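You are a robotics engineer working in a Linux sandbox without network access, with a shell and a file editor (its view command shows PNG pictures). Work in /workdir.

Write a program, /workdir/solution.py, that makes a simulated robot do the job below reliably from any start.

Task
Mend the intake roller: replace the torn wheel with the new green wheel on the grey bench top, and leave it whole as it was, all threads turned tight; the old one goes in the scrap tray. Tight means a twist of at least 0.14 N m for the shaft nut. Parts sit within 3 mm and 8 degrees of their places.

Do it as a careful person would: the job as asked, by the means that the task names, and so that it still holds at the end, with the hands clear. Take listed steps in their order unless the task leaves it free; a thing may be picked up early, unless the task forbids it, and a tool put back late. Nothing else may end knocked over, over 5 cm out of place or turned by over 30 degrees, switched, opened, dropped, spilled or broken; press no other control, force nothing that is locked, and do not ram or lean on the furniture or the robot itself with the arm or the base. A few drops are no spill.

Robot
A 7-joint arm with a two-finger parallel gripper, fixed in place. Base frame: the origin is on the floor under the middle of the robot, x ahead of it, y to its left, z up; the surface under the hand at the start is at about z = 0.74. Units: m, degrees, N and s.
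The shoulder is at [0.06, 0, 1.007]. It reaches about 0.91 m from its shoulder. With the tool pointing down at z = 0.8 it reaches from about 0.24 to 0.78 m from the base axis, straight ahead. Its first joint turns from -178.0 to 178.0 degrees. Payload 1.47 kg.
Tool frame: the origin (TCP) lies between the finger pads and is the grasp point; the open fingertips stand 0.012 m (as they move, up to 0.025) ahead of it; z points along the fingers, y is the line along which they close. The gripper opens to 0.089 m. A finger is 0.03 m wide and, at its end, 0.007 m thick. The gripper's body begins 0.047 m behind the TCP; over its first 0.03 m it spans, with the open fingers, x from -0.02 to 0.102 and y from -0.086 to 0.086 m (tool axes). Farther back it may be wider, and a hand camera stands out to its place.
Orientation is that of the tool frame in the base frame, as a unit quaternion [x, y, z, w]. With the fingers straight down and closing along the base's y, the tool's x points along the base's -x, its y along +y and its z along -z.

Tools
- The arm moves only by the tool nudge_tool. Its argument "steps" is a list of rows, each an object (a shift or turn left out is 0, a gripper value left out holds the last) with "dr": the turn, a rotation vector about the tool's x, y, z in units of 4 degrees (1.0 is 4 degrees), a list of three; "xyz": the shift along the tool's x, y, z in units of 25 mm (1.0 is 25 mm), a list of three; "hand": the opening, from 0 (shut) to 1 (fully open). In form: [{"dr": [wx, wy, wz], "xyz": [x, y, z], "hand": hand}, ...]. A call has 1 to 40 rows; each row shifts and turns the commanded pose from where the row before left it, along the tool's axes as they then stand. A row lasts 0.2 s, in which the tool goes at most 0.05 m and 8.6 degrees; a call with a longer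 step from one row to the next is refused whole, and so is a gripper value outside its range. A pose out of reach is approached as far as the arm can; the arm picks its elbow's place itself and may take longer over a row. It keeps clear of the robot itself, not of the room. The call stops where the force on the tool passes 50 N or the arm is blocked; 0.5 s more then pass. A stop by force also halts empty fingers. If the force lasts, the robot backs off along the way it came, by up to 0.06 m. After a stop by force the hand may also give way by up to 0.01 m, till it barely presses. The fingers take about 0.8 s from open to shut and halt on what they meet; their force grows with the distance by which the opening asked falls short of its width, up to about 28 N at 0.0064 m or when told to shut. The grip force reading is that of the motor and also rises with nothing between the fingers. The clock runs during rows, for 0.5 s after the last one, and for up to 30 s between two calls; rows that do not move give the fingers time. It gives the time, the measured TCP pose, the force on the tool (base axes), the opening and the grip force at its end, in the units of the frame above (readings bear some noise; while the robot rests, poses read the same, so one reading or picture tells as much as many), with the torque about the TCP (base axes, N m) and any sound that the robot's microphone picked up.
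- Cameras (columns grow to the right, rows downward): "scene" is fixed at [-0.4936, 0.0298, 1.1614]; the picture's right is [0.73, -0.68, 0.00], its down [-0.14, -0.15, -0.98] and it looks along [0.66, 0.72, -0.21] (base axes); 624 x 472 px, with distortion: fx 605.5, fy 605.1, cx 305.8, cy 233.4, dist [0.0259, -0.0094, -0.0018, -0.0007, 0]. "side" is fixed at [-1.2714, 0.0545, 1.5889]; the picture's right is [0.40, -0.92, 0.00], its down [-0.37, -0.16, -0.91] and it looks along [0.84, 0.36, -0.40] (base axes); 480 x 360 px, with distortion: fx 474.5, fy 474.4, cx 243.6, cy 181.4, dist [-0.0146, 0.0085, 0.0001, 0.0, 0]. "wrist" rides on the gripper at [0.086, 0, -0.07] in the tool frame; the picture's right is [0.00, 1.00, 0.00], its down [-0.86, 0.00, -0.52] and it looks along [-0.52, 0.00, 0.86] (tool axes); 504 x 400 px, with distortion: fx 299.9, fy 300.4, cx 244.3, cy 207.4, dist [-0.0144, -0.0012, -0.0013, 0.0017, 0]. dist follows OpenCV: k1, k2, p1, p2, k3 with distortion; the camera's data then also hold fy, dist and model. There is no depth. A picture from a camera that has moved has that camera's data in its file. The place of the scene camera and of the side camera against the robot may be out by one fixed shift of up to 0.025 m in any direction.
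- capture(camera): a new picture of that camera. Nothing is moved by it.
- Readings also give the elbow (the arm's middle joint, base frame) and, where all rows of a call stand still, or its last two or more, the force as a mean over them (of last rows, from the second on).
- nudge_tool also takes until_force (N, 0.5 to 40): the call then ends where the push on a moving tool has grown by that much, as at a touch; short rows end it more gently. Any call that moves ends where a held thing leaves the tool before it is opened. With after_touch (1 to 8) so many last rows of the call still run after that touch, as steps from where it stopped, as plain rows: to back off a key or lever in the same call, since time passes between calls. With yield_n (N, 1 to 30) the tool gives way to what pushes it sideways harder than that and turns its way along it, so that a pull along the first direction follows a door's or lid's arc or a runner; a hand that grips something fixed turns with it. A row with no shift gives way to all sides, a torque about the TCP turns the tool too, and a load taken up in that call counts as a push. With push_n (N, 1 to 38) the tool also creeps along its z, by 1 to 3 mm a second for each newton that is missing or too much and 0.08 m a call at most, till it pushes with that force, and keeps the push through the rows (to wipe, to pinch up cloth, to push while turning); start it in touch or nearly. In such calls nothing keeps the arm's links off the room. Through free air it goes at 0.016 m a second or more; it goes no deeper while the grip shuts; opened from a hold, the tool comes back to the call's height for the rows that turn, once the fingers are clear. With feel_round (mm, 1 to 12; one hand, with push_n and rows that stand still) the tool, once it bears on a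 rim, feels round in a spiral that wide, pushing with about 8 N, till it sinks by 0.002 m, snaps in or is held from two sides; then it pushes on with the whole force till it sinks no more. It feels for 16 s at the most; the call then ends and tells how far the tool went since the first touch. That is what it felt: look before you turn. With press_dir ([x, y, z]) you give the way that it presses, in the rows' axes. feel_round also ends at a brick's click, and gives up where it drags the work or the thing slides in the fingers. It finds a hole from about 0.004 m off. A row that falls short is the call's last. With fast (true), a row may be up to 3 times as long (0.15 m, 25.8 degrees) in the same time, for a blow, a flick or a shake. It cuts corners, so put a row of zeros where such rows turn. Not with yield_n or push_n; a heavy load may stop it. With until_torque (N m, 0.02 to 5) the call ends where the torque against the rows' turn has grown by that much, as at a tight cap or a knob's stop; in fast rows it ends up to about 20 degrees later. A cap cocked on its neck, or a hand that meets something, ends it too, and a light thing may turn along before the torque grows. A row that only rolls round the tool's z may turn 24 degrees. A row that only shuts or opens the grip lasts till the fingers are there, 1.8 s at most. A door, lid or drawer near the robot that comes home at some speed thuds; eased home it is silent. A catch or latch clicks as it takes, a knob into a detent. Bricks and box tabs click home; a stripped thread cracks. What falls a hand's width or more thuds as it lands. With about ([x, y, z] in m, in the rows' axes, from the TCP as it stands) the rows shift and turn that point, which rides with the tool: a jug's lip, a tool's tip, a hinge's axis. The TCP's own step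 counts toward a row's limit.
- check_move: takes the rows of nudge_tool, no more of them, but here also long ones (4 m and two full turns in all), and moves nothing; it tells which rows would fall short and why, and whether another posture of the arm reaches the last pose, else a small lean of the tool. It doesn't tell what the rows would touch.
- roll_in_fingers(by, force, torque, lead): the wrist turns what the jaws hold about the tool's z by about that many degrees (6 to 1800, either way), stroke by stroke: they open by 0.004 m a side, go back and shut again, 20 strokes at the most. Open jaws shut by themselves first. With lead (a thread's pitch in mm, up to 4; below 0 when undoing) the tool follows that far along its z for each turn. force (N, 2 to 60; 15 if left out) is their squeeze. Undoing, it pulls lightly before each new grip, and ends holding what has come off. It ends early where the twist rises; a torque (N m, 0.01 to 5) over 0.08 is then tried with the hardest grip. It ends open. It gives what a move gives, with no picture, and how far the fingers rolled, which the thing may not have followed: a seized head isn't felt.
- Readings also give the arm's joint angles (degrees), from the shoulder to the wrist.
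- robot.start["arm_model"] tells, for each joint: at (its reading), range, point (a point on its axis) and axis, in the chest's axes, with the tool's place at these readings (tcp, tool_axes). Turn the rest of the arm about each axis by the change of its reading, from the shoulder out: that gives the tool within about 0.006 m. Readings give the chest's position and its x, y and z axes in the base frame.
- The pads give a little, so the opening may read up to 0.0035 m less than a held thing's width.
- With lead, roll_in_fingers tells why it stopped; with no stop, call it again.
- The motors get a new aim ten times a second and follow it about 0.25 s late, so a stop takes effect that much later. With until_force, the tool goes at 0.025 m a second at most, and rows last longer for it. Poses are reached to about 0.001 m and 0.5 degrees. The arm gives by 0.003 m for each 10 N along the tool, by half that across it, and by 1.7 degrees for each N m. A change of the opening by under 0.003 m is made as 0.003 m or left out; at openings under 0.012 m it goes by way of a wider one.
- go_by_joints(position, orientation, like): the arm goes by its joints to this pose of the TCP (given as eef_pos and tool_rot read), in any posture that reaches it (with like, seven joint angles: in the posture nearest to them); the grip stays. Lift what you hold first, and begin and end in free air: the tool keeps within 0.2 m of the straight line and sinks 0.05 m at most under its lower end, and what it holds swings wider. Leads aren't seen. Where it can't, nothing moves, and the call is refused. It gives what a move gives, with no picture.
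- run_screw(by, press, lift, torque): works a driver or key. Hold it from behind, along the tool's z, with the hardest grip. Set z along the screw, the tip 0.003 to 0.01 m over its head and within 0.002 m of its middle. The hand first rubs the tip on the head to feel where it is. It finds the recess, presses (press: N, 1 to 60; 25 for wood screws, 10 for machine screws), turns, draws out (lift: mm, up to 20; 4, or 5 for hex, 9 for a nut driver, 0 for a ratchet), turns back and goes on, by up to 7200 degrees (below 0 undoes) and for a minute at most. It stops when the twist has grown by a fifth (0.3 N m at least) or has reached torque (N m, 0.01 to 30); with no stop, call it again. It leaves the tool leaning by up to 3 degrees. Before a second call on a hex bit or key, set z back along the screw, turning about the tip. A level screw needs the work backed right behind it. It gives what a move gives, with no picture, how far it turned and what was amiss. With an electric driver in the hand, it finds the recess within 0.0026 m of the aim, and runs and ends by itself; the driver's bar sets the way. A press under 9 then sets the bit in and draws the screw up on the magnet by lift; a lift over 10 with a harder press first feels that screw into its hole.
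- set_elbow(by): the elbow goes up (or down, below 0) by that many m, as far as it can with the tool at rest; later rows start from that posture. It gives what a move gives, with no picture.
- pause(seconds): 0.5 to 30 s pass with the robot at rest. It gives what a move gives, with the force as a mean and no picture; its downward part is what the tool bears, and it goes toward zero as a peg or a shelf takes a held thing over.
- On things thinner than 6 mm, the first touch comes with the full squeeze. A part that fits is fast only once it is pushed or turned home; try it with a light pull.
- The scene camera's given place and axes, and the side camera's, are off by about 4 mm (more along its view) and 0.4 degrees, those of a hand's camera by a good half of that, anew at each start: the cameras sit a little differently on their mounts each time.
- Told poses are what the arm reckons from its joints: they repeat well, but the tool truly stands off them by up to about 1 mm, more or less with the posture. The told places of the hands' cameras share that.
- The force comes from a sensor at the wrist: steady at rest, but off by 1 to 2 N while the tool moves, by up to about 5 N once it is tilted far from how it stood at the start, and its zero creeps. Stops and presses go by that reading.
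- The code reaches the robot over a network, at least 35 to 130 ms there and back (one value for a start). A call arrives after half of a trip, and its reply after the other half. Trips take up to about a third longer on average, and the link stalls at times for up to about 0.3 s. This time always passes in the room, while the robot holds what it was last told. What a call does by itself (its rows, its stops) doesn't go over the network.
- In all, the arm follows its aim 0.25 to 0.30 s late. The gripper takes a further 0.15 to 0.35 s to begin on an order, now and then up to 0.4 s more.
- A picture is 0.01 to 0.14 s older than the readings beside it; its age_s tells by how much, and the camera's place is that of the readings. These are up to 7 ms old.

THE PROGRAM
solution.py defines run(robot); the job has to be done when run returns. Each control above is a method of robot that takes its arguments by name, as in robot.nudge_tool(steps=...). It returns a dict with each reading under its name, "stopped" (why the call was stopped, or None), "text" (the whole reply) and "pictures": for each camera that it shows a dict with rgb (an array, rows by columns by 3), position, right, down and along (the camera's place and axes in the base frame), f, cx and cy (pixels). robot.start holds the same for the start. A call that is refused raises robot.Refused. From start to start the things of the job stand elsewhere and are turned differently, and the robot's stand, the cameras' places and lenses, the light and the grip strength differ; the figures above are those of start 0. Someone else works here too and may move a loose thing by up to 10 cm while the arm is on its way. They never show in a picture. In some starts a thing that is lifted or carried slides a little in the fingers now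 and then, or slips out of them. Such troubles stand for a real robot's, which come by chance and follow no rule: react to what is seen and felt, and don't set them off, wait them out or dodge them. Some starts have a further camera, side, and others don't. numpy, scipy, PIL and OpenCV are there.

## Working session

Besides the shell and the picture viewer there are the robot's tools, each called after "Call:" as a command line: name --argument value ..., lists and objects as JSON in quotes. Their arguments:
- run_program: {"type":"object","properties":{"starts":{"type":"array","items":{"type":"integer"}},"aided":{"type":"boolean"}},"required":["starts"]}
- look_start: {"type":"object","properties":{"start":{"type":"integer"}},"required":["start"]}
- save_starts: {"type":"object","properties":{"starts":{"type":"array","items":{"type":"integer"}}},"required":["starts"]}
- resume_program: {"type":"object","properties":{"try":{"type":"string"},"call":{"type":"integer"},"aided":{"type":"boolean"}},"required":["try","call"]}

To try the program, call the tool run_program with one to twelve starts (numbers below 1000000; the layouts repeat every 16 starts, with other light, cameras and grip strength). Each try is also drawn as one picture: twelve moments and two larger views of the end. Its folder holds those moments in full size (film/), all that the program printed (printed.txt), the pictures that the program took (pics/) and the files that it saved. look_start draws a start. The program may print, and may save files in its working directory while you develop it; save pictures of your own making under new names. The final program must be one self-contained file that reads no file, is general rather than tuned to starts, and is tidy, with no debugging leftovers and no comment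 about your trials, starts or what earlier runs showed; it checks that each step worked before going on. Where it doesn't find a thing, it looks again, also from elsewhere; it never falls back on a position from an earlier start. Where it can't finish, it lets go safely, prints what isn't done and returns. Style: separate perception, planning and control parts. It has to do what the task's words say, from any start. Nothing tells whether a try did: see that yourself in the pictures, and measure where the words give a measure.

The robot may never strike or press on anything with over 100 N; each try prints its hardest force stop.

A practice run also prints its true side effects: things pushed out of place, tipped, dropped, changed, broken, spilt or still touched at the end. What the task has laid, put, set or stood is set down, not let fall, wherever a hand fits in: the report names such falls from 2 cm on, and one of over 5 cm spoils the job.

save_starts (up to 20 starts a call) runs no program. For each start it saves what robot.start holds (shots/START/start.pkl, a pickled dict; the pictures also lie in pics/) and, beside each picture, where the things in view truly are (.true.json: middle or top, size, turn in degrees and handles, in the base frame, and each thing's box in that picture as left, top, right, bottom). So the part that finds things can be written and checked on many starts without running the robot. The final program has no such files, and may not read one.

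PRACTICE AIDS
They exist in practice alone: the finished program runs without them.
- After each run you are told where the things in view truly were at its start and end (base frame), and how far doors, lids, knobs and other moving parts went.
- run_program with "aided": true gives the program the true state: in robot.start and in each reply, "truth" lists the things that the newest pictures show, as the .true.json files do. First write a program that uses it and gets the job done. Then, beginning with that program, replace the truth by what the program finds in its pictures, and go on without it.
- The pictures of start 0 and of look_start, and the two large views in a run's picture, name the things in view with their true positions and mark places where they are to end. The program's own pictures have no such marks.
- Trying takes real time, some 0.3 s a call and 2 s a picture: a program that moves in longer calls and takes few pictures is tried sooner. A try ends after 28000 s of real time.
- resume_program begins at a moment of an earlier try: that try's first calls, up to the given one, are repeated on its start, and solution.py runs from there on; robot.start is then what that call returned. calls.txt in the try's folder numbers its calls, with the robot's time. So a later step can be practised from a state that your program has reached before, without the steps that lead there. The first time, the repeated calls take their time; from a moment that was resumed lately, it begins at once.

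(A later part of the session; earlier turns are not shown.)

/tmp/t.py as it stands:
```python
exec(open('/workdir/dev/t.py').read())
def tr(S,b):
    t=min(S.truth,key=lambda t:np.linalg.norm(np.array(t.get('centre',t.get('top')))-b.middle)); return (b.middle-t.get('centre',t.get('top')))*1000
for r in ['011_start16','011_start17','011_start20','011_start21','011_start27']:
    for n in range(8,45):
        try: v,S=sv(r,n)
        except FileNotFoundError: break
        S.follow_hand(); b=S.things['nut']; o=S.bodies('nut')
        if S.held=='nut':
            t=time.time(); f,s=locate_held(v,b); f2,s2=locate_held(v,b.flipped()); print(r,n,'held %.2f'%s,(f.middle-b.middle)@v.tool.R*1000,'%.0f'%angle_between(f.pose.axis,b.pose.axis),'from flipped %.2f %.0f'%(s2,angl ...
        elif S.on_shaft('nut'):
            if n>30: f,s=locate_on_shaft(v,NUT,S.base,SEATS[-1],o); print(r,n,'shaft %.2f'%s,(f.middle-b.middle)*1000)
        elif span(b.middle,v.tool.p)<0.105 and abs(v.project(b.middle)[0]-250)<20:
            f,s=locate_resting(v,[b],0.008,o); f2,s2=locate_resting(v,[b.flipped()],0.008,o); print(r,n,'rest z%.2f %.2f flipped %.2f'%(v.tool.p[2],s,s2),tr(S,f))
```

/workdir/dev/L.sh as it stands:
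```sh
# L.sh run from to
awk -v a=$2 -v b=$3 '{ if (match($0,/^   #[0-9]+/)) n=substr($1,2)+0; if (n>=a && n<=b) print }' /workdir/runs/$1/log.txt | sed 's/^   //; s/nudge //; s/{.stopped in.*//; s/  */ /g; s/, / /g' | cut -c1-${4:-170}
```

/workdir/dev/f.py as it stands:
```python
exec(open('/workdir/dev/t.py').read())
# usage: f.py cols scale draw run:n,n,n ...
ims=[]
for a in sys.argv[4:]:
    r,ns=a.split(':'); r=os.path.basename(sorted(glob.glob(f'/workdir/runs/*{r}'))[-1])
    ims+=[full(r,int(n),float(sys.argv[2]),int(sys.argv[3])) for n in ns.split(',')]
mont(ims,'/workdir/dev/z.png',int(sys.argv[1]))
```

Call:
run_program --starts '[18,19,24,25,26,29,30,31]' --aided true

```text
start 18: the program ran to its end; ended at 1105 s after 728 calls; force stops 0; side effects: none; picture: runs/013_start18/film.png
truly, at the start (base frame, m): roller pulley middle [0.565, 0.183, 0.778], turned -90.0 degrees; green wheel middle [0.565, 0.183, 0.797], turned -90.0 degrees; hex spacer middle [0.565, 0.183, 0.818], turned -90.0 degrees; green wheel middle [0.471, 0.166, 0.751], turned 107.0 degrees; hex spacer middle [0.565, 0.183, 0.86], turned -90.0 degrees; green wheel middle [0.565, 0.183, 0.88], turned -90.0 degrees; shaft collar middle [0.565, 0.183, 0.897], turned -90.0 degrees; shaft nut middle [0.565, 0.183, 0.912], turned -90.0 degrees; torn wheel middle [0.565, 0.183, 0.839], turned -90.0 degrees; scrap tray top [0.499, -0.091, 0.744], turned -8.0 degrees; scrap tray middle [0.499, -0.091, 0.76], turned -8.0 degrees
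truly, at the end (base frame, m): roller pulley middle [0.565, 0.183, 0.778], turned -90.0 degrees; green wheel middle [0.565, 0.183, 0.797], turned -90.0 degrees; hex spacer middle [0.565, 0.183, 0.818], turned -90.0 degrees; green wheel middle [0.565, 0.183, 0.839], turned 90.0 degrees; hex spacer middle [0.565, 0.183, 0.859], turned -90.0 degrees; green wheel middle [0.565, 0.183, 0.88], turned -90.0 degrees; shaft collar middle [0.565, 0.183, 0.897], turned -90.0 degrees; shaft nut middle [0.565, 0.183, 0.912], turned 149.0 degrees; torn wheel middle [0.498, -0.092, 0.755], turned -117.0 degrees; scrap tray top [0.499, -0.091, 0.744], turned -8.0 degrees; scrap tray middle [0.499, -0.091, 0.76], turned -8.0 degrees; intake roller leaflet middle [0.78, 0.164, 0.873], turned -75.0 degrees; guard nut middle [0.546, 0.472, 0.758], turned -88.0 degrees
[98 t164 v10] Trying to take off the nut: the part has left the fingers.
[123 t191 v18] Trying to take off the nut: the nut is not in sight.
[305 t460 v45] Trying to put on the top wheel: the top wheel is no longer as it was.
[326 t492 v48] Trying to put on the top wheel: the part has left the fingers.
[391 t577 v57] Trying to screw the nut on tight: the nut is no longer as it was.
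[426 t622 v67] Trying to screw the nut on tight: the nut is no longer as it was.
[489 t702 v80] Trying to screw the nut on tight: the nut is not seen where it was set down.
[503 t722 v83] Trying to screw the nut on tight: the nut is no longer as it was.
[514 t740 v85] Trying to screw the nut on tight: the nut is no longer as it was.
[547 t789 v90] Trying to screw the nut on tight: the nut needs a new grip.
[582 t841 v95] Trying to screw the nut on tight: the nut needs a new grip.
[615 t896 v100] Trying to screw the nut on tight: the nut needs a new grip.
[631 t927 v102] Trying to screw the nut on tight: the part has left the fingers.
[728 t1104 v109] The roller is mended.

start 19: the program ran to its end; ended at 647 s after 377 calls; force stops 0; side effects: none; picture: runs/013_start19/film.png
truly, at the start (base frame, m): roller pulley middle [0.168, 0.615, 0.778], turned 0.0 degrees; green wheel middle [0.168, 0.615, 0.797], turned 0.0 degrees; hex spacer middle [0.168, 0.615, 0.818], turned 0.0 degrees; green wheel middle [0.236, 0.708, 0.751], turned -99.0 degrees; hex spacer middle [0.168, 0.615, 0.86], turned 0.0 degrees; green wheel middle [0.168, 0.615, 0.88], turned 0.0 degrees; shaft collar middle [0.168, 0.615, 0.897], turned 0.0 degrees; shaft nut middle [0.168, 0.615, 0.912], turned 0.0 degrees; torn wheel middle [0.168, 0.615, 0.839], turned 0.0 degrees; scrap tray top [0.361, 0.54, 0.744], turned -23.0 degrees
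truly, at the end (base frame, m): roller pulley middle [0.168, 0.615, 0.778], turned 0.0 degrees; green wheel middle [0.168, 0.615, 0.797], turned 0.0 degrees; hex spacer middle [0.168, 0.615, 0.818], turned 0.0 degrees; green wheel middle [0.168, 0.615, 0.839], turned -180.0 degrees; hex spacer middle [0.225, 0.429, 0.751], turned 69.0 degrees; green wheel middle [-0.028, 0.492, 0.751], turned 43.0 degrees; shaft collar middle [0.048, 0.495, 0.746], turned 11.0 degrees; shaft nut middle [0.012, 0.58, 0.747], turned -21.0 degrees; torn wheel middle [0.361, 0.54, 0.755], turned -14.0 degrees; scrap tray top [0.361, 0.54, 0.744], turned -23.0 degrees; scrap tray middle [0.361, 0.54, 0.76], turned -23.0 degrees; guard nut middle [-0.121, 0.59, 0.758], turned 0.0 degrees
[149 t245 v16] Trying to take off the top wheel: the part has left the fingers.
[248 t405 v29] Trying to put on the upper spacer: the part has left the fingers.
[276 t439 v35] Trying to put on the upper spacer: the upper spacer sits otherwise in the fingers.
[288 t464 v37] Trying to put on the upper spacer: the upper spacer did not come to rest where it should.
[300 t488 v39] Trying to put on the upper spacer: the upper spacer did not come to rest where it should.
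[312 t511 v41] Trying to put on the upper spacer: the upper spacer did not come to rest where it should.
[324 t534 v43] Trying to put on the upper spacer: the upper spacer did not come to rest where it should.
[336 t557 v45] Trying to put on the upper spacer: the upper spacer did not come to rest where it should.
[348 t580 v47] Trying to put on the upper spacer: the upper spacer did not come to rest where it should.
[360 t604 v49] Trying to put on the upper spacer: the upper spacer did not come to rest where it should.
[362 t614 v49] Trying to put on the upper spacer: it found no way there; nothing moved.
[363 t614 v49] Trying to put on the upper spacer: it found no way there; nothing moved.
[364 t615 v49] Trying to put on the upper spacer: it found no way there; nothing moved.
[364 t615 v49] Not done: put on the upper spacer, and all that follows it.

start 24: the program ran to its end; ended at 774 s after 467 calls; force stops 0; side effects: none; picture: runs/013_start24/film.png
truly, at the start (base frame, m): roller pulley middle [0.483, 0.458, 0.778], turned -45.0 degrees; green wheel middle [0.483, 0.458, 0.797], turned -45.0 degrees; hex spacer middle [0.483, 0.458, 0.818], turned -45.0 degrees; green wheel middle [0.53, 0.541, 0.751], turned -51.0 degrees; hex spacer middle [0.483, 0.458, 0.86], turned -45.0 degrees; green wheel middle [0.483, 0.458, 0.88], turned -45.0 degrees; shaft collar middle [0.483, 0.458, 0.897], turned -45.0 degrees; shaft nut middle [0.483, 0.458, 0.912], turned -45.0 degrees; torn wheel middle [0.483, 0.458, 0.839], turned -45.0 degrees; scrap tray top [0.605, 0.304, 0.744], turned 76.0 degrees; scrap tray middle [0.605, 0.304, 0.76], turned 76.0 degrees
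truly, at the end (base frame, m): roller pulley middle [0.483, 0.458, 0.778], turned -45.0 degrees; green wheel middle [0.483, 0.458, 0.797], turned -45.0 degrees; hex spacer middle [0.483, 0.458, 0.818], turned -45.0 degrees; green wheel middle [0.483, 0.458, 0.839], turned -45.0 degrees; hex spacer middle [0.483, 0.458, 0.86], turned -44.0 degrees; green wheel middle [0.482, 0.458, 0.88], turned -45.0 degrees; shaft collar middle [0.483, 0.458, 0.897], turned -46.0 degrees; shaft nut middle [0.483, 0.458, 0.912], turned 65.0 degrees; torn wheel middle [0.605, 0.303, 0.755], turned -19.0 degrees; scrap tray top [0.606, 0.304, 0.744], turned 76.0 degrees; scrap tray middle [0.606, 0.304, 0.76], turned 76.0 degrees; guard nut middle [0.261, 0.645, 0.758], turned -45.0 degrees; intake roller leaflet middle [0.649, 0.67, 0.873], turned -51.0 degrees; guard nut middle [0.225, 0.68, 0.758], turned -45.0 degrees
[16 t29 v5] Trying to find the roller: its pictures do not agree.
[256 t418 v34] Trying to put on the new wheel: the new wheel needs a new grip.
[371 t600 v48] Trying to screw the nut on tight: the nut is no longer as it was.
[467 t773 v55] The roller is mended.

start 25: the program ran to its end; ended at 690 s after 423 calls; force stops 0; side effects: none; picture: runs/013_start25/film.png
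truly, at the start (base frame, m): roller pulley middle [0.529, -0.341, 0.778], turned -135.0 degrees; green wheel middle [0.529, -0.341, 0.797], turned -135.0 degrees; hex spacer middle [0.529, -0.341, 0.818], turned -135.0 degrees; green wheel middle [0.438, -0.464, 0.751], turned -1.0 degrees; hex spacer middle [0.529, -0.341, 0.86], turned -135.0 degrees; green wheel middle [0.529, -0.341, 0.88], turned -135.0 degrees; shaft collar middle [0.529, -0.341, 0.897], turned -135.0 degrees; shaft nut middle [0.529, -0.341, 0.912], turned -135.0 degrees; torn wheel middle [0.529, -0.341, 0.839], turned -135.0 degrees
truly, at the end (base frame, m): roller pulley middle [0.528, -0.341, 0.778], turned -135.0 degrees; green wheel middle [0.529, -0.341, 0.797], turned -135.0 degrees; hex spacer middle [0.529, -0.341, 0.818], turned -135.0 degrees; green wheel middle [0.529, -0.341, 0.839], turned -15.0 degrees; hex spacer middle [0.529, -0.341, 0.859], turned -135.0 degrees; green wheel middle [0.529, -0.341, 0.88], turned -135.0 degrees; shaft collar middle [0.529, -0.341, 0.897], turned -136.0 degrees; shaft nut middle [0.529, -0.341, 0.912], turned -52.0 degrees; torn wheel middle [0.364, -0.609, 0.755], turned -172.0 degrees; scrap tray top [0.365, -0.609, 0.744], turned -165.0 degrees; intake roller leaflet middle [0.726, -0.485, 0.873], turned -136.0 degrees; guard nut middle [0.715, -0.119, 0.758], turned -135.0 degrees; scrap tray middle [0.365, -0.609, 0.76], turned -165.0 degrees; guard nut middle [0.751, -0.084, 0.758], turned -135.0 degrees
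[297 t484 v35] Trying to put on the collar: the collar is no longer as it was.
[423 t689 v45] The roller is mended.

start 26: the program ran to its end; ended at 699 s after 420 calls; force stops 0; side effects: none; picture: runs/013_start26/film.png
truly, at the start (base frame, m): roller pulley middle [0.599, -0.341, 0.778], turned -135.0 degrees; green wheel middle [0.599, -0.341, 0.797], turned -135.0 degrees; hex spacer middle [0.599, -0.341, 0.818], turned -135.0 degrees; green wheel middle [0.529, -0.479, 0.751], turned -18.0 degrees; hex spacer middle [0.599, -0.341, 0.86], turned -135.0 degrees; green wheel middle [0.599, -0.341, 0.88], turned -135.0 degrees; shaft collar middle [0.599, -0.341, 0.897], turned -135.0 degrees; shaft nut middle [0.599, -0.341, 0.912], turned -135.0 degrees; torn wheel middle [0.599, -0.341, 0.839], turned -135.0 degrees
truly, at the end (base frame, m): roller pulley middle [0.599, -0.342, 0.778], turned -135.0 degrees; green wheel middle [0.599, -0.342, 0.797], turned -135.0 degrees; hex spacer middle [0.599, -0.342, 0.818], turned -135.0 degrees; green wheel middle [0.599, -0.341, 0.839], turned 45.0 degrees; hex spacer middle [0.599, -0.341, 0.859], turned 164.0 degrees; green wheel middle [0.599, -0.341, 0.88], turned -135.0 degrees; shaft collar middle [0.599, -0.341, 0.897], turned -136.0 degrees; shaft nut middle [0.599, -0.341, 0.912], turned -47.0 degrees; torn wheel middle [0.423, -0.556, 0.755], turned -154.0 degrees; scrap tray top [0.425, -0.557, 0.744], turned -143.0 degrees; scrap tray middle [0.425, -0.557, 0.76], turned -143.0 degrees; guard nut middle [0.786, -0.119, 0.758], turned -135.0 degrees; guard nut middle [0.821, -0.084, 0.758], turned -135.0 degrees; intake roller leaflet middle [0.728, -0.629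, 0.873], turned -136.0 degrees
[245 t413 v29] Trying to put on the upper spacer: the upper spacer is no longer as it was.
[420 t698 v45] The roller is mended.

start 29: the program ran to its end; ended at 822 s after 520 calls; force stops 0; side effects: none; picture: runs/013_start29/film.png
truly, at the start (base frame, m): roller pulley middle [0.387, -0.553, 0.778], turned -135.0 degrees; green wheel middle [0.387, -0.553, 0.797], turned -135.0 degrees; hex spacer middle [0.387, -0.553, 0.818], turned -135.0 degrees; green wheel middle [0.395, -0.707, 0.751], turned 88.0 degrees; hex spacer middle [0.387, -0.553, 0.86], turned -135.0 degrees; green wheel middle [0.387, -0.553, 0.88], turned -135.0 degrees; shaft collar middle [0.387, -0.553, 0.897], turned -135.0 degrees; shaft nut middle [0.387, -0.553, 0.912], turned -135.0 degrees; torn wheel middle [0.387, -0.553, 0.839], turned -135.0 degrees; scrap tray top [0.147, -0.718, 0.744], turned -117.0 degrees
truly, at the end (base frame, m): roller pulley middle [0.387, -0.554, 0.778], turned -135.0 degrees; green wheel middle [0.387, -0.554, 0.797], turned -135.0 degrees; hex spacer middle [0.387, -0.554, 0.818], turned -135.0 degrees; green wheel middle [0.387, -0.554, 0.839], turned 105.0 degrees; hex spacer middle [0.387, -0.554, 0.86], turned -135.0 degrees; green wheel middle [0.387, -0.553, 0.88], turned -137.0 degrees; shaft collar middle [0.387, -0.553, 0.897], turned -134.0 degrees; shaft nut middle [0.387, -0.553, 0.912], turned 26.0 degrees; torn wheel middle [0.147, -0.717, 0.755], turned 166.0 degrees; scrap tray top [0.147, -0.719, 0.744], turned -117.0 degrees; guard nut middle [0.574, -0.331, 0.758], turned -135.0 degrees; guard nut middle [0.609, -0.296, 0.758], turned -135.0 degrees; scrap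 tray middle [0.147, -0.719, 0.76], turned -117.0 degrees; white standoff middle [0.644, -0.261, 0.768], turned -135.0 degrees; guard board middle [0.655, -0.307, 0.751], turned -135.0 degrees; fuse guard middle [0.681, -0.332, 0.763], turned -135.0 degrees
[98 t166 v10] Trying to take off the nut: the part has left the fingers.
[330 t518 v39] Trying to screw the nut on tight: the part has left the fingers.
[343 t536 v42] Trying to screw the nut on tight: the nut is no longer as it was.
[378 t591 v47] Trying to screw the nut on tight: the nut needs a new grip.
[415 t648 v52] Trying to screw the nut on tight: the nut needs a new grip.
[520 t821 v58] The roller is mended.

start 30: the program ran to its end; ended at 680 s after 414 calls; force stops 0; side effects: none; picture: runs/013_start30/film.png
truly, at the start (base frame, m): roller pulley middle [0.529, -0.412, 0.778], turned -135.0 degrees; green wheel middle [0.529, -0.412, 0.797], turned -135.0 degrees; hex spacer middle [0.529, -0.412, 0.818], turned -135.0 degrees; green wheel middle [0.383, -0.546, 0.751], turned -144.0 degrees; hex spacer middle [0.529, -0.412, 0.86], turned -135.0 degrees; green wheel middle [0.529, -0.412, 0.88], turned -135.0 degrees; shaft collar middle [0.529, -0.412, 0.897], turned -135.0 degrees; shaft nut middle [0.529, -0.412, 0.912], turned -135.0 degrees; torn wheel middle [0.529, -0.412, 0.839], turned -135.0 degrees; scrap tray top [0.353, -0.706, 0.744], turned -147.0 degrees
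truly, at the end (base frame, m): roller pulley middle [0.529, -0.412, 0.778], turned -135.0 degrees; green wheel middle [0.529, -0.412, 0.797], turned -135.0 degrees; hex spacer middle [0.529, -0.412, 0.818], turned -135.0 degrees; green wheel middle [0.529, -0.412, 0.839], turned -135.0 degrees; hex spacer middle [0.529, -0.412, 0.86], turned -135.0 degrees; green wheel middle [0.529, -0.412, 0.881], turned -135.0 degrees; shaft collar middle [0.529, -0.412, 0.898], turned -135.0 degrees; shaft nut middle [0.529, -0.412, 0.912], turned -44.0 degrees; torn wheel middle [0.353, -0.704, 0.755], turned -151.0 degrees; guard nut middle [0.715, -0.19, 0.758], turned -135.0 degrees; guard nut middle [0.751, -0.155, 0.758], turned -135.0 degrees
[414 t678 v42] The roller is mended.

start 31: the program ran to its end; ended at 730 s after 453 calls; force stops 0; side effects: none; picture: runs/013_start31/film.png
truly, at the start (base frame, m): roller pulley middle [0.599, -0.341, 0.778], turned -135.0 degrees; green wheel middle [0.599, -0.341, 0.797], turned -135.0 degrees; hex spacer middle [0.599, -0.341, 0.818], turned -135.0 degrees; green wheel middle [0.713, -0.384, 0.751], turned -149.0 degrees; hex spacer middle [0.599, -0.341, 0.86], turned -135.0 degrees; green wheel middle [0.599, -0.341, 0.88], turned -135.0 degrees; shaft collar middle [0.599, -0.341, 0.897], turned -135.0 degrees; shaft nut middle [0.599, -0.341, 0.912], turned -135.0 degrees; torn wheel middle [0.599, -0.341, 0.839], turned -135.0 degrees
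truly, at the end (base frame, m): roller pulley middle [0.599, -0.341, 0.778], turned -135.0 degrees; green wheel middle [0.599, -0.341, 0.797], turned -135.0 degrees; hex spacer middle [0.599, -0.341, 0.818], turned -135.0 degrees; green wheel middle [0.599, -0.341, 0.839], turned -135.0 degrees; hex spacer middle [0.599, -0.341, 0.859], turned -135.0 degrees; green wheel middle [0.599, -0.341, 0.88], turned -135.0 degrees; shaft collar middle [0.599, -0.341, 0.897], turned -135.0 degrees; shaft nut middle [0.386, -0.13, 0.747], turned -69.0 degrees; torn wheel middle [0.427, -0.434, 0.755], turned -175.0 degrees; scrap tray middle [0.426, -0.435, 0.76], turned -166.0 degrees; guard nut middle [0.786, -0.119, 0.758], turned -135.0 degrees
[328 t529 v38] Trying to screw the nut on tight: the part has left the fingers.
[341 t544 v41] Trying to screw the nut on tight: the nut is no longer as it was.
[352 t562 v43] Trying to screw the nut on tight: the nut is no longer as it was.
[363 t580 v45] Trying to screw the nut on tight: the nut is no longer as it was.
[374 t597 v47] Trying to screw the nut on tight: the nut is no longer as it was.
[385 t615 v49] Trying to screw the nut on tight: the nut is no longer as it was.
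[396 t633 v51] Trying to screw the nut on tight: the nut is no longer as it was.
[407 t650 v53] Trying to screw the nut on tight: the nut is no longer as it was.
[418 t668 v55] Trying to screw the nut on tight: the nut is no longer as it was.
[429 t685 v57] Trying to screw the nut on tight: the nut is no longer as it was.
[440 t703 v59] Trying to screw the nut on tight: the nut is no longer as it was.
[451 t721 v61] Trying to screw the nut on tight: the nut is no longer as it was.
[451 t721 v61] Not done: screw the nut on tight, and all that follows it.
```

```bash
cd /workdir && sh dev/L.sh 013_start31 318 354 190; echo ======; sh dev/L.sh 013_start19 238 290 190; sh dev/L.sh 013_start19 358 380 190
```

```text
#318 t516.2 n5 [ 555.3 -197.5 970.7] [-0. -0.1] F [-0.3 0.3 -0.8] Tz 0.01 op 43.7 0.1 
#319 t518.1 n6 [ 555.7 -197. 818.7] [-0.1 0. ] F [-0.4 0.4 -0.4] Tz 0.01 op 43.7 0.1 
 VIEW v38
 rest NUT mid [ 555.2 -195.9 748.6] yaw -179.4 tilt 0.0 s0.51 TRUE shaft nut d [0.2 0.1 1.6] dyaw -17.4 tilt 0
 rest NUT mid [ 552.6 -194.6 748.6] yaw -179.2 tilt 180.0 s0.27 TRUE shaft nut d [-2.4 1.4 1.6] dyaw -17.2 tilt 0
#322 t522.7 n13 f5 [ 555.7 -197.1 769.1] [-0.1 0. ] F [-0.8 0.4 -0.2] Tz 0.01 op 43.7 0.1 
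#323 t523.5 n1 [ 555.9 -196. 768.8] [-0.1 0. ] F [-0.9 0.2 -0.2] Tz 0.01 op 43.7 0.0 
#324 t524.8 n1 [ 555.9 -196.1 768.9] [-0.1 0. ] F [-0.8 0.1 -0.1] Tz 0.01 op 27.7 27.6 
#325 t526.6 n6 [ 555.4 -196.5 817.9] [-0. 0.] F [-0.3 -0.2 -0.7] Tz 0.0 op 27.7 27.5 
> start_nut
#326 t528.6 n6 [ 555.1 -195.7 971.1] [-0.1 0.1] F [-0.6 -0.1 -0.5] Tz 0.01 op 15.7 0.0 row 6: the held thing left the tool {'heard': 'thud'}
!! Trying to screw the nut on tight: the part has left the fingers.
> back_off
#329 t532.0 n1 [ 555.1 -195.7 971. ] [-0.1 0. ] F [-0.7 0.2 -0.5] Tz 0.01 op 19.6 0.0 
> fasten
> find nut
#330 t533.6 n5 [ 461.1 -158.5 971.7] [-0.1 31.2] F [0.6 1.6 -0.6] Tz -0.13 op 19.6 0.1 
 VIEW v39
> search nut
 rest NUT mid [ 386.7 -130.4 748.5] yaw -0.0 tilt 180.0 s0.45 TRUE shaft nut d [ 0.7 -0.4 1.5] dyaw 9.0 tilt 180
#333 t536.9 n4 [ 366. -122.1 969.8] [ 0.1 31.1] F [0.9 1.8 -0.8] Tz -0.16 op 19.6 0.1 
 VIEW v40
 rest NUT mid [ 386.5 -130.1 748.4] yaw 0.0 tilt 0.0 s0.73 TRUE shaft nut d [ 0.5 -0.1 1.4] dyaw 9.0 tilt 180
> pick_up nut
#337 t540.5 n1 [ 366.5 -122.2 970.1] [ 0.1 31.1] F [0.8 1.7 -0.8] Tz -0.15 op 43.7 0.0 
#338 t542.1 n5 [ 386.3 -130.1 971.1] [-0.1 0.1] F [-0.7 0.8 -0.5] Tz 0.01 op 43.7 0.0 
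#339 t544.0 n6 [ 386.2 -130.5 818. ] [ 0. -0.] F [-0.3 0.5 -0.1] Tz 0.01 op 43.7 0.0 
 VIEW v41
 rest NUT mid [ 389.2 -131.2 748.4] yaw 1.3 tilt 0.0 s0.39 TRUE shaft nut d [ 3.2 -1.2 1.4] dyaw 10.3 tilt 180
 rest NUT mid [ 386.5 -130.1 748.5] yaw -0.0 tilt 180.0 s0.46 TRUE shaft nut d [ 0.5 -0.1 1.5] dyaw 9.0 tilt 180
!! Trying to screw the nut on tight: the nut is no longer as it was.
> back_off
#342 t546.8 n1 [ 386.3 -130.4 817.9] [-0. 0.1] F [0.1 0.2 -0.3] Tz 0.01 op 47.6 0.1 
#343 t553.6 n31 f12 [ 386.2 -130.3 970.1] [-0. 0.1] F [-0.4 0.5 -0.6] Tz 0.0 op 47.6 0.0 
> fasten
> find nut
#344 t555.2 n5 [ 366.5 -121.9 970.1] [-0.1 31.1] F [0.7 2.1 -0.4] Tz -0.16 op 47.6 0.0 
 VIEW v42
 rest NUT mid [ 386.2 -130.2 748.5] yaw -0.0 tilt 180.0 s0.52 TRUE shaft nut d [ 0.2 -0.2 1.5] dyaw 9.0 tilt 180
 rest NUT mid [ 386.2 -130.1 748.5] yaw -0.0 tilt 0.0 s0.72 TRUE shaft nut d [ 0.2 -0.1 1.5] dyaw 9.0 tilt 180
> pick_up nut
#348 t558.2 n1 [ 366.3 -121.7 970.2] [-0.2 31.2] F [1.1 1.9 -0.5] Tz -0.17 op 43.7 0.0 
#349 t559.9 n5 [ 386.1 -130.3 970.5] [-0.1 0.1] F [-0.6 -0.1 -0.6] Tz 0.01 op 43.7 0.0 
#350 t561.7 n6 [ 386. -130.3 817.7] [-0.1 -0. ] F [-0.4 0.5 -0.5] Tz 0.01 op 43.7 0.1 
 VIEW v43
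 rest NUT mid [ 389. -131.1 748.5] yaw 1.1 tilt 0.0 s0.39 TRUE shaft nut d [ 3. -1.1 1.5] dyaw 10.1 tilt 180
 rest NUT mid [ 386.3 -130. 748.6] yaw -0.0 tilt 180.0 s0.46 TRUE shaft nut d [ 0.3 -0. 1.6] dyaw 9.0 tilt 180
!! Trying to screw the nut on tight: the nut is no longer as it was.
> back_off
#353 t564.5 n1 [ 386. -130.2 818. ] [-0.1 0.1] F [-0.4 0.3 -0.5] Tz 0.01 op 47.6 0.0 
#354 t571.3 n31 f12 [ 385.9 -129.7 969.3] [-0.1 0.1] F [-0.4 0.4 -0.7] Tz 0.0 op 47.6 0.1 
> fasten
> find nut
======
#238 t391.6 n2 [219.5 422.4 969.1] [-0. 30.8] F [-0.1 -0.2 0.2] Tz -0.04 op 36.3 0.0 
#239 t393.2 n5 [218.8 421.3 820.4] [-0. 30.9] F [0.1 -0.1 0.0] Tz -0.03 op 36.3 0.0 
 VIEW v29
 rest SPACER mid [222.2 430.9 749.4] yaw -11.2 tilt 0.0 s0.68 TRUE hex spacer d [-0.8 0.9 -0.6] dyaw -0.2 tilt 0
#242 t397.8 n13 f5 [219. 421.1 772. ] [-0.1 30.9] F [-0.3 -0.4 0.3] Tz -0.04 op 36.3 0.0 
#243 t399.5 n1 [219. 421.1 771.9] [-0.1 30.9] F [-0.4 -0.6 0.2] Tz -0.05 op 20.7 27.8 
#244 t401.3 n6 [218.4 420.6 822.1] [-0.1 30.9] F [0.1 -0.2 0.1] Tz -0.02 op 20.7 28.0 
#245 t402.9 n5 [218.4 420.7 969.8] [-0. 30.8] F [0.2 0.1 0.3] Tz -0.02 op 20.7 28.5 
#246 t404.7 n5 [153.5 536.3 969.7] [ 0.1 30.8] F [0.1 -0.1 0.3] Tz -0.03 op 9.4 0.1 row 5: the held thing left the tool {'heard': 'thud'}
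!! Trying to put on the upper spacer: the part has left the fingers.
> back_off
#249 t408.1 n1 [153.6 536.2 969.8] [-0. 30.8] F [0.1 -0.1 0.2] Tz -0.03 op 13.3 0.0 
> fit upper spacer 4
> find upper spacer
> find_on_shaft upper spacer
#250 t409.2 n2 [146.4 496.9 999.6] [-0.1 30.9] F [-0.3 0.0 0.3] Tz -0.05 op 13.3 0.1 
 VIEW v30
 on_s SPACER mid [168.2 616.5 862.8] yaw -0.2 tilt 1.0 s0.06 TRUE green wheel d [ 0.2 1.5 23.8] dyaw -0.2 tilt 0
< find_on_shaft False
#253 t412.0 n2 [138.3 447.4 970.3] [ 0. 30.9] F [-0.3 -0.2 -0.1] Tz -0.05 op 13.3 0.1 
 VIEW v31
> search upper spacer
 rest SPACER mid [128.4 553.8 750. ] yaw -0.7 tilt 90.0 s0.48 TRUE hex spacer d [ 0.4 0.8 -1. ] dyaw 29.3 tilt 90
#256 t414.5 n1 [116.2 454.2 969.2] [-0.3 30.7] F [-0.4 -0.2 -0.2] Tz -0.06 op 13.3 0.0 
 VIEW v32
 rest SPACER mid [127.8 553.1 750. ] yaw 91.0 tilt 90.0 s0.46 TRUE hex spacer d [-0.2 0.1 -1. ] dyaw 1.0 tilt 90
> pick_up upper spacer
#260 t417.5 n1 [116.3 454. 969.2] [-0. 30.9] F [0.2 0.0 -0.2] Tz -0.01 op 37.1 0.1 
#261 t420.0 n5 [128.2 536.3 969.3] [ 8.4 59.7] F [-0.5 0.1 -0.1] Tz -0.13 op 37.1 0.2 
#262 t421.8 n6 [128.3 536.2 817.6] [ 8.4 59.8] F [0.1 0.0 -0.3] Tz -0.05 op 37.1 0.2 
 VIEW v33
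 rest SPACER mid [126.8 553. 750. ] yaw 89.9 tilt 90.0 s0.50 TRUE hex spacer d [-1.2 0. -1. ] dyaw -0.1 tilt 90
#265 t426.2 n13 f5 [126.4 536. 768.1] [ 8.1 59.9] F [-0.3 -0.1 0.4] Tz -0.1 op 37.1 0.1 
#266 t427.8 n1 [126.5 535.9 768.1] [ 8.2 59.9] F [-0.2 -0.1 0.3] Tz -0.08 op 19.9 27.7 
#267 t429.7 n6 [126.9 535.5 818. ] [ 8.2 59.8] F [-0.3 -0.4 -0.4] Tz -0.1 op 19.9 28.3 
> regrip upper spacer
#268 t431.5 n6 [126.8 535.3 969.4] [ 8.2 59.9] F [-0.1 -0.6 0.0] Tz -0.08 op 19.9 27.6 
#269 t433.3 n6 [208.9 388.7 969.1] [ 0.1 31. ] F [-0.4 -0.2 0.5] Tz -0.05 op 19.9 27.9 
 VIEW v34
> set_down upper spacer
#273 t437.2 n9 [231.9 452.7 970.3] [ 4.6 -30.1] F [0.3 0.8 1.0] Tz 0.0 op 19.9 28.2 
#274 t439.0 n6 [232. 453.4 816.8] [ 4.6 -30.2] F [0.0 0.6 0.4] Tz 0.03 op 19.9 27.9 
 VIEW v35
 held SPACER mid [223.4 424.7 794.5] yaw -118.6 tilt 167.2 s0.58 slid [-7.9 0. 9.6] [ 7.2 12.8 9.7] TRUE hex spacer d [ -3.6 -11.3 -5.5] dyaw -12.6 tilt 89
!! Trying to put on the upper spacer: the upper spacer sits otherwise in the fingers.
> back_off
#277 t448.3 n31 f12 [231.4 452.9 970.4] [ 4.6 -30.2] F [0.3 0.5 0.2] Tz -0.01 op 19.9 27.8 
> fit upper spacer 4
> regrip upper spacer
#278 t450.9 n9 [208.6 388.7 970.3] [-0.1 30.8] F [0.3 0.0 0.6] Tz -0.01 op 19.9 28.2 
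 VIEW v36
> set_down upper spacer
#282 t453.6 n3 [221.8 422.7 970.5] [-0. 47.1] F [-0.3 -0.1 0.2] Tz -0.08 op 19.9 27.9 
#283 t455.2 n5 [221.5 422.7 834.9] [ 0.1 47. ] F [-0.2 -0.4 0.1] Tz -0.05 op 19.9 28.2 
 VIEW v37
 held SPACER mid [225.6 433.3 805.1] yaw -27.3 tilt 91.2 s0.70 slid [ 0.6 0. -4.5] [-15.6 -1.2 -17.2] TRUE hex spacer d [-1.4 -0.7 -8.9] dyaw 24.7 tilt 90
#286 t458.7 n1 [222.1 424.6 830.9] [-0. 48.4] F [-0.2 -0.3 -0.1] Tz -0.05 op 19.9 27.8 
#287 t461.7 n12 f5 [222.6 424.5 788.1] [ 0. 48.4] F [-0.1 -0.5 0.4] Tz -0.04 op 19.9 27.7 
#288 t464.5 n11 f3.5 [222.2 424.4 775.8] [-0. 48.4] F [0.1 0.0 0.2] Tz -0.03 op 19.9 27.9 
!! Trying to put on the upper spacer: the upper spacer did not come to rest where it should.
> back_off
#289 t473.2 n40 f12 [221.9 422. 971.6] [-0. 48.4] F [0.0 -0.3 0.1] Tz -0.04 op 19.9 28.4 
> fit upper spacer 4
> regrip upper spacer
#290 t474.4 n3 [208. 386.2 971.3] [ 0. 31.2] F [0.0 0.0 0.6] Tz -0.03 op 19.9 28.3 
 VIEW v38
> set_down upper spacer
#358 t598.1 n1 [220.3 418.5 841.4] [ 0. 48.2] F [0.4 0.1 0.2] Tz -0.02 op 19.9 27.7 
#359 t601.1 n12 f5 [220.6 418.7 797.4] [ 0. 48.2] F [0.2 0.3 0.3] Tz -0.05 op 19.9 27.2 
#360 t603.9 n11 f3.5 [220.7 418.8 785.9] [ 0. 48.2] F [0.3 0.1 0.1] Tz -0.02 op 19.9 27.9 
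!! Trying to put on the upper spacer: the upper spacer did not come to rest where it should.
> back_off
#361 t612.4 n39 f12 [220.5 419.6 979.5] [ 0.1 48. ] F [0.0 0.0 0.5] Tz -0.05 op 19.9 28.1 
#362 t613.6 n3 [ 220.5 419.3 1058.6] [ 0. 47.9] F [0.4 0.0 0.4] Tz -0.01 op 19.9 27.7 
!! Trying to put on the upper spacer: it found no way there; nothing moved.
> back_off
#363 t614.5 n1 [ 220.3 419.5 1058.6] [-0. 48.] F [0.4 -0.1 0.2] Tz -0.01 op 19.9 27.8 
!! Trying to put on the upper spacer: it found no way there; nothing moved.
> back_off
#364 t615.3 n1 [ 220.3 419.5 1058.6] [-0. 48.] F [0.4 -0.1 0.3] Tz -0.01 op 19.9 27.9 
!! Trying to put on the upper spacer: it found no way there; nothing moved.
!! Not done: put on the upper spacer and all that follows it.
#365 t624.0 n40 f5 [220.6 418.7 897.7] [ 0. 48.1] F [0.3 -0.1 0.2] Tz -0.02 op 19.9 27.5 
#366 t631.3 n38 f5 [220.9 420.4 770.9] [-0. 48.2] F [0.2 0.1 0.7] Tz -0.03 op 19.9 28.0 row 34: TOUCH 
#369 t634.3 n8 f5 [221.1 419.6 770.8] [-0. 48.2] F [0.1 -0.2 1.0] Tz -0.05 op 19.9 28.1 row 2: TOUCH 
#372 t637.4 n1 [221. 419.5 770.7] [ 0.1 48.2] F [0.0 0.2 0.0] Tz -0.05 op 27.7 0.0 
> back_off
#373 t638.6 n1 [220.9 419.5 770.7] [ 0.1 48.2] F [0.0 0.2 -0.1] Tz -0.06 op 31.6 0.2 
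#374 t647.5 n40 f12 [221.4 419.9 969.5] [ 0.2 48.2] F [0.0 0.3 -0.2] Tz -0.07 op 31.6 0.0 
```

```bash
cd /workdir && python dev/f.py 3 1.2 0 013_start19:33,35,37 013_start31:40,41,39
```

```text
(no output)
```

View /workdir/dev/z.png

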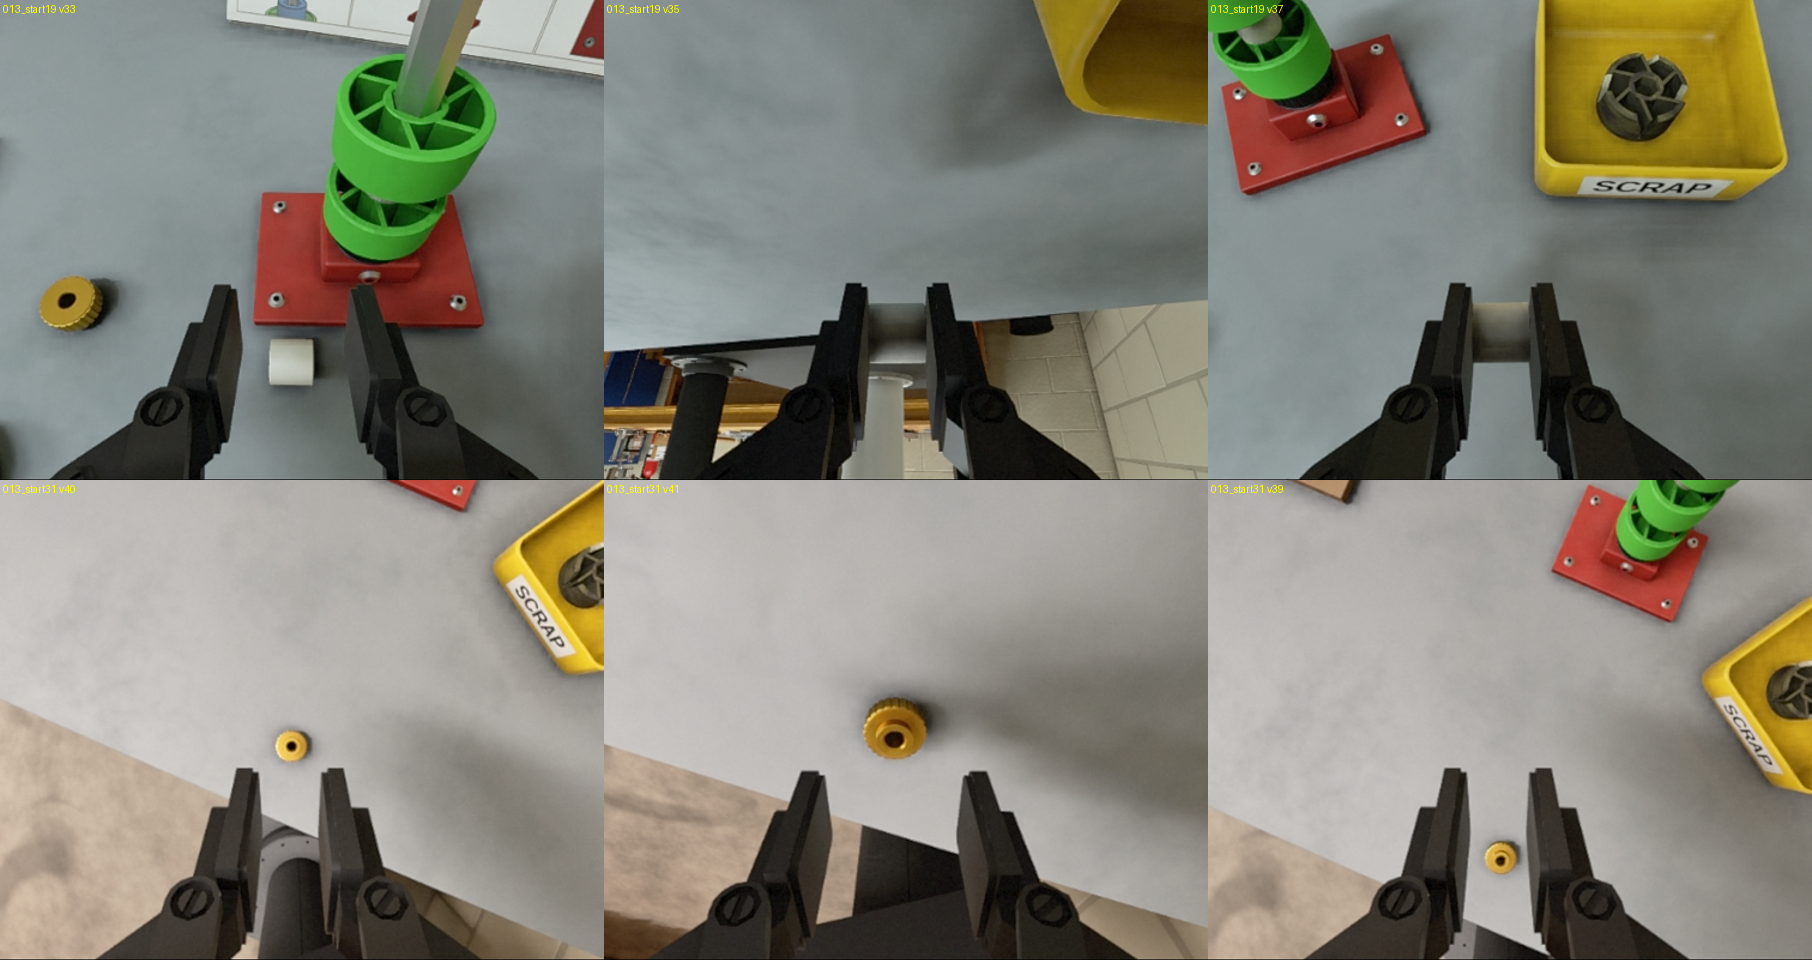

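```bash
cd /workdir && sh dev/L.sh 013_start18 92 135 150 | grep -v '^#.* n[0-9]* \[' ; echo; sh dev/L.sh 013_start18 385 640 130 | grep -E '^!!|rest|held|TOUCH|left the tool|VIEW' | tr '\n' '|' | sed 's/| VIEW/\n VIEW/g; s/NUT mid//g; s/TRUE shaft nut//g'; cat dev/j.py; python dev/j.py 013_start19 | tail -22
```

```text
#93 t160.3 n9 f4 [565.2 182.2 951.4] [124.9 -0.1] F [-0.1 0.3 -0.6] Tz -0.01 op 28.0 28.2 
> set_down nut
!! Trying to take off the nut: the part has left the fingers.
> back_off
> remove nut
> find nut
 VIEW v11
> search nut
 VIEW v12
 VIEW v13
 VIEW v14
 VIEW v15
 VIEW v16
 VIEW v17
 VIEW v18
!! Trying to take off the nut: the nut is not in sight.
> back_off
> remove nut
> find nut
 VIEW v19
> search nut
 VIEW v20
 VIEW v21
 VIEW v22

 VIEW v57| rest  [526.6 434.2 747.9] yaw 0.0 tilt 0.0 s0.28  d [ 0.6 1.2 -6.1] dyaw 20.0 tilt 145| rest  [532. 430. 747.8] yaw 0.0 tilt 180.0 s0.22  d [ 6. -3. -6.2] dyaw 20.0 tilt 145|!! Trying to screw the nut on tight: the nut is no longer as it was.
 VIEW v58
 VIEW v59
 VIEW v60
 VIEW v61
 VIEW v62
 VIEW v63| rest  [525.2 433.3 747.8] yaw -0.0 tilt 0.0 s0.30  d [-0.8 0.3 -6.2] dyaw 20.0 tilt 145
 VIEW v64
 VIEW v65| rest  [530.8 432.5 754. ] yaw 141.6 tilt 90.0 s0.36  d [ 4.8 -0.5 0. ] dyaw -18.4 tilt 145
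 VIEW v66| rest  [527.6 429.7 747.8] yaw -0.0 tilt 0.0 s0.39  d [ 1.6 -3.3 -6.2] dyaw 20.0 tilt 145
 VIEW v67| rest  [526.3 434.3 747.8] yaw -0.0 tilt 0.0 s0.26  d [ 0.3 1.3 -6.2] dyaw 20.0 tilt 145| rest  [525.7 432.4 747.9] yaw -0.0 tilt 180.0 s0.22  d [-0.3 -0.6 -6.1] dyaw 20.0 tilt 145|!! Trying to screw the nut on tight: the nut is no longer as it was.
 VIEW v68
 VIEW v69
 VIEW v70
 VIEW v71
 VIEW v72
 VIEW v73| rest  [526.4 430.7 747.8] yaw 0.0 tilt 0.0 s0.29  d [ 0.4 -2.3 -6.2] dyaw 20.0 tilt 145
 VIEW v74
 VIEW v75| rest  [529.8 432.3 747.8] yaw -0.0 tilt 0.0 s0.36  d [ 3.8 -0.7 -6.2] dyaw 20.0 tilt 145
 VIEW v76| rest  [527.4 430.8 747.8] yaw 0.0 tilt 0.0 s0.40  d [ 1.4 -2.2 -6.2] dyaw 20.0 tilt 145
 VIEW v77| rest  [526.5 434.3 747.8] yaw 0.0 tilt 0.0 s0.31  d [ 0.5 1.3 -6.2] dyaw 20.0 tilt 145| rest  [525.7 432.7 747.8] yaw -0.0 tilt 180.0 s0.25  d [-0.3 -0.3 -6.2] dyaw 20.0 tilt 145
 VIEW v78
 VIEW v79| held  [468.6 307.2 799. ] yaw -17.4 tilt 19.6 s0.17 slid [10.5 -0. -2.4] [ 0.1 -19.7 -0.1]  d [6.6 7.2 0. ] |#480 t693.7 n11 f3.5 [456.8 298.1 776.2] [ 0.2 20.7] F [0.2 0.3 0.2] Tz -0.01 op 26.0 26.8 row 3: TOUCH |#483 t696.9 n7 f3.5 [456.8 298.1 776.1] [ 0.2 20.7] F [-0.1 0.1 0.6] Tz -0.01 op 26.0 26.6 row 4: TOUCH 
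 VIEW v80| rest  [468.4 308.7 747.8] yaw -15.9 tilt 0.0 s0.10  d [-7.6 -4.3 0.8] dyaw 11.1 tilt 180| rest  [468. 310.1 747.8] yaw -15.9 tilt 180.0 s0.09  d [-8. -2.9 0.8] dyaw 11.1 tilt 180|!! Trying to screw the nut on tight: the nut is not seen where it was set down.
 VIEW v81| rest  [476.2 313.2 747.8] yaw -0.0 tilt 0.0 s0.57  d [0.2 0.2 0.8] dyaw 27.0 tilt 180
 VIEW v82| rest  [476. 313. 747.8] yaw -0.0 tilt 0.0 s0.54  d [0. 0. 0.8] dyaw 27.0 tilt 180
 VIEW v83| rest  [479.1 314.1 747.8] yaw -1.5 tilt 0.0 s0.39  d [3.1 1.1 0.8] dyaw 25.5 tilt 180| rest  [476.7 312.3 747.9] yaw -0.0 tilt 180.0 s0.45  d [ 0.7 -0.7 0.9] dyaw 27.0 tilt 180|!! Trying to screw the nut on tight: the nut is no longer as it was.
 VIEW v84| rest  [476.5 313.3 747.9] yaw -0.0 tilt 180.0 s0.51  d [0.5 0.3 0.9] dyaw 27.0 tilt 180| rest  [476.3 313.1 747.9] yaw -0.0 tilt 0.0 s0.59  d [0.3 0.1 0.9] dyaw 27.0 tilt 180
 VIEW v85| rest  [479.1 314.4 747.9] yaw -2.2 tilt 0.0 s0.39  d [3.1 1.4 0.9] dyaw 24.8 tilt 180| rest  [476.8 312.6 747.9] yaw -0.0 tilt 180.0 s0.46  d [ 0.8 -0.4 0.9] dyaw 27.0 tilt 180|!! Trying to screw the nut on tight: the nut is no longer as it was.
 VIEW v86| rest  [476.6 313.4 747.9] yaw -0.0 tilt 180.0 s0.51  d [0.6 0.4 0.9] dyaw 27.0 tilt 180| rest  [476.4 313.3 747.9] yaw -0.0 tilt 0.0 s0.57  d [0.4 0.3 0.9] dyaw 27.0 tilt 180
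 VIEW v87| rest  [476. 312.6 748. ] yaw 0.0 tilt 180.0 s0.52  d [ 0. -0.4 1. ] dyaw 27.0 tilt 180| rest  [475.8 312.3 747.9] yaw -0.0 tilt 0.0 s0.51  d [-0.2 -0.7 0.9] dyaw 27.0 tilt 180
 VIEW v88
 VIEW v89| held  [604.1 36.2 802.9] yaw -137.0 tilt 89.2 s0.45 slid [0.4 0.1 0.1] [ 0.1 -1. -0.1]  d [ 0.1 -1.8 -0.1] d|#541 t784.4 n11 f3.5 [619. 22.1 768.9] [-48.3 -29. ] F [0.0 0.6 0.4] Tz 0.04 op 27.6 28.2 row 7: TOUCH 
 VIEW v90| rest  [605. 37.2 754.2] yaw -136.1 tilt 90.0 s0.33  d [-0. -0.8 0.2] dyaw -1.1 tilt 90| rest  [601.3 41. 754.1] yaw -135.6 tilt 90.0 s0.27  d [-3.7 3. 0.1] dyaw -0.6 tilt 90|!! Trying to screw the nut on tight: the nut needs a new grip.
 VIEW v91| rest  [605. 36.8 754.2] yaw -135.7 tilt 90.0 s0.42  d [-0. -1.2 0.2] dyaw -0.7 tilt 90| rest  [608.8 41.5 754.2] yaw -135.4 tilt 90.0 s0.14  d [3.8 3.5 0.2] dyaw -0.4 tilt 90
 VIEW v92| rest  [604.4 37.5 754.3] yaw -135.8 tilt 90.0 s0.42  d [-0.6 -0.5 0.3] dyaw -0.8 tilt 90| rest  [600.9 41. 754.3] yaw -135.5 tilt 90.0 s0.34  d [-4.1 3. 0.3] dyaw -0.5 tilt 90
 VIEW v93
 VIEW v94| held  [602.7 36.2 795.1] yaw -87.3 tilt 89.1 s0.42 slid [-2.6 0.1 9.4] [ 0.1 -1.1 0. ]  d [ 0.7 -0.8 1.1] dy|#576 t835.9 n11 f3.5 [607.4 36.7 777.5] [0.1 1.1] F [0.6 0.9 0.1] Tz 0.0 op 27.6 27.9 row 7: TOUCH 
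 VIEW v95| rest  [604.4 36. 754.1] yaw -85.3 tilt 90.0 s0.42  d [-0.6 -1. 0.1] dyaw 0.7 tilt 90| rest  [599.5 35.6 754. ] yaw -85.2 tilt 90.0 s0.37  d [-5.5 -1.4 0. ] dyaw 0.8 tilt 90|!! Trying to screw the nut on tight: the nut needs a new grip.
 VIEW v96| rest  [605.1 36.5 754.1] yaw -86.0 tilt 90.0 s0.38  d [ 0.1 -0.5 0.1] dyaw 0.0 tilt 90| rest  [600.4 35.7 754.1] yaw -85.1 tilt 90.0 s0.18  d [-4.6 -1.3 0.1] dyaw 0.9 tilt 90
 VIEW v97| rest  [605.3 36.4 754.2] yaw -85.4 tilt 90.0 s0.41  d [ 0.3 -0.6 0.2] dyaw 0.6 tilt 90| rest  [600.1 35.8 754.2] yaw -84.0 tilt 90.0 s0.24  d [-4.9 -1.2 0.2] dyaw 2.0 tilt 90
 VIEW v98
 VIEW v99| held  [608.2 36.4 795.3] yaw 20.9 tilt 0.7 s0.46 slid [-1.1 0. 3.7] [ 0. -0.9 -0. ]  d [ 0.2 -0.6 -2.7] dyaw|#609 t891.3 n11 f3.5 [585.8 42.6 764.8] [-20.6 61. ] F [-0.3 0.3 0.3] Tz -0.06 op 27.6 28.0 row 9: TOUCH 
 VIEW v100| rest  [607. 35.3 747.9] yaw 20.7 tilt 0.0 s0.57  d [-0. -0.7 0.9] dyaw 28.7 tilt 0| rest  [607.7 35.3 747.9] yaw 20.7 tilt 180.0 s0.35  d [ 0.7 -0.7 0.9] dyaw 28.7 tilt 0|!! Trying to screw the nut on tight: the nut needs a new grip.
 VIEW v101| rest  [608. 35.2 747.9] yaw 20.7 tilt 0.0 s0.67  d [ 1. -0.8 0.9] dyaw 28.7 tilt 0| rest  [608.2 35.2 747.9] yaw 20.7 tilt 180.0 s0.45  d [ 1.2 -0.8 0.9] dyaw 28.7 tilt 0
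 VIEW v102| rest  [607.2 35. 748. ] yaw 20.7 tilt 0.0 s0.52  d [ 0.2 -1. 1. ] dyaw 28.7 tilt 0| rest  [603.4 34.5 747.9] yaw 20.7 tilt 180.0 s0.28  d [-3.6 -1.5 0.9] dyaw 28.7 tilt 0|!! Trying to screw the nut on tight: the part has left the fingers.
 VIEW v103| rest  [609.9 28.1 747.8] yaw -0.0 tilt 0.0 s0.68  d [ 0.9 -0.9 0.8] dyaw -3.0 tilt 0
 VIEW v104| rest  [609.9 28.4 747.8] yaw -0.0 tilt 0.0 s0.65  d [ 0.9 -0.6 0.8] dyaw -3.0 tilt 0|import pickle,sys,glob,numpy as np
np.set_printoptions(precision=0,suppress=True,linewidth=200)
r=sys.argv[1]
for n in range(int(sys.argv[2]),int(sys.argv[3])+1):
    try: s=pickle.load(open(f'/workdir/runs/{r}/v{n}.pkl','rb'))['state']
    except FileNotFoundError: break
    p=np.array(s['eef_pos']); print(n,np.array(s['joint angles']),'r %.2f z %.2f'%(np.hypot(p[0]-.06,p[1]),p[2]))Traceback (most recent call last):
  File "/workdir/dev/j.py", line 4, in <module>
    for n in range(int(sys.argv[2]),int(sys.argv[3])+1):
                       ~~~~~~~~^^^
IndexError: list index out of range
```

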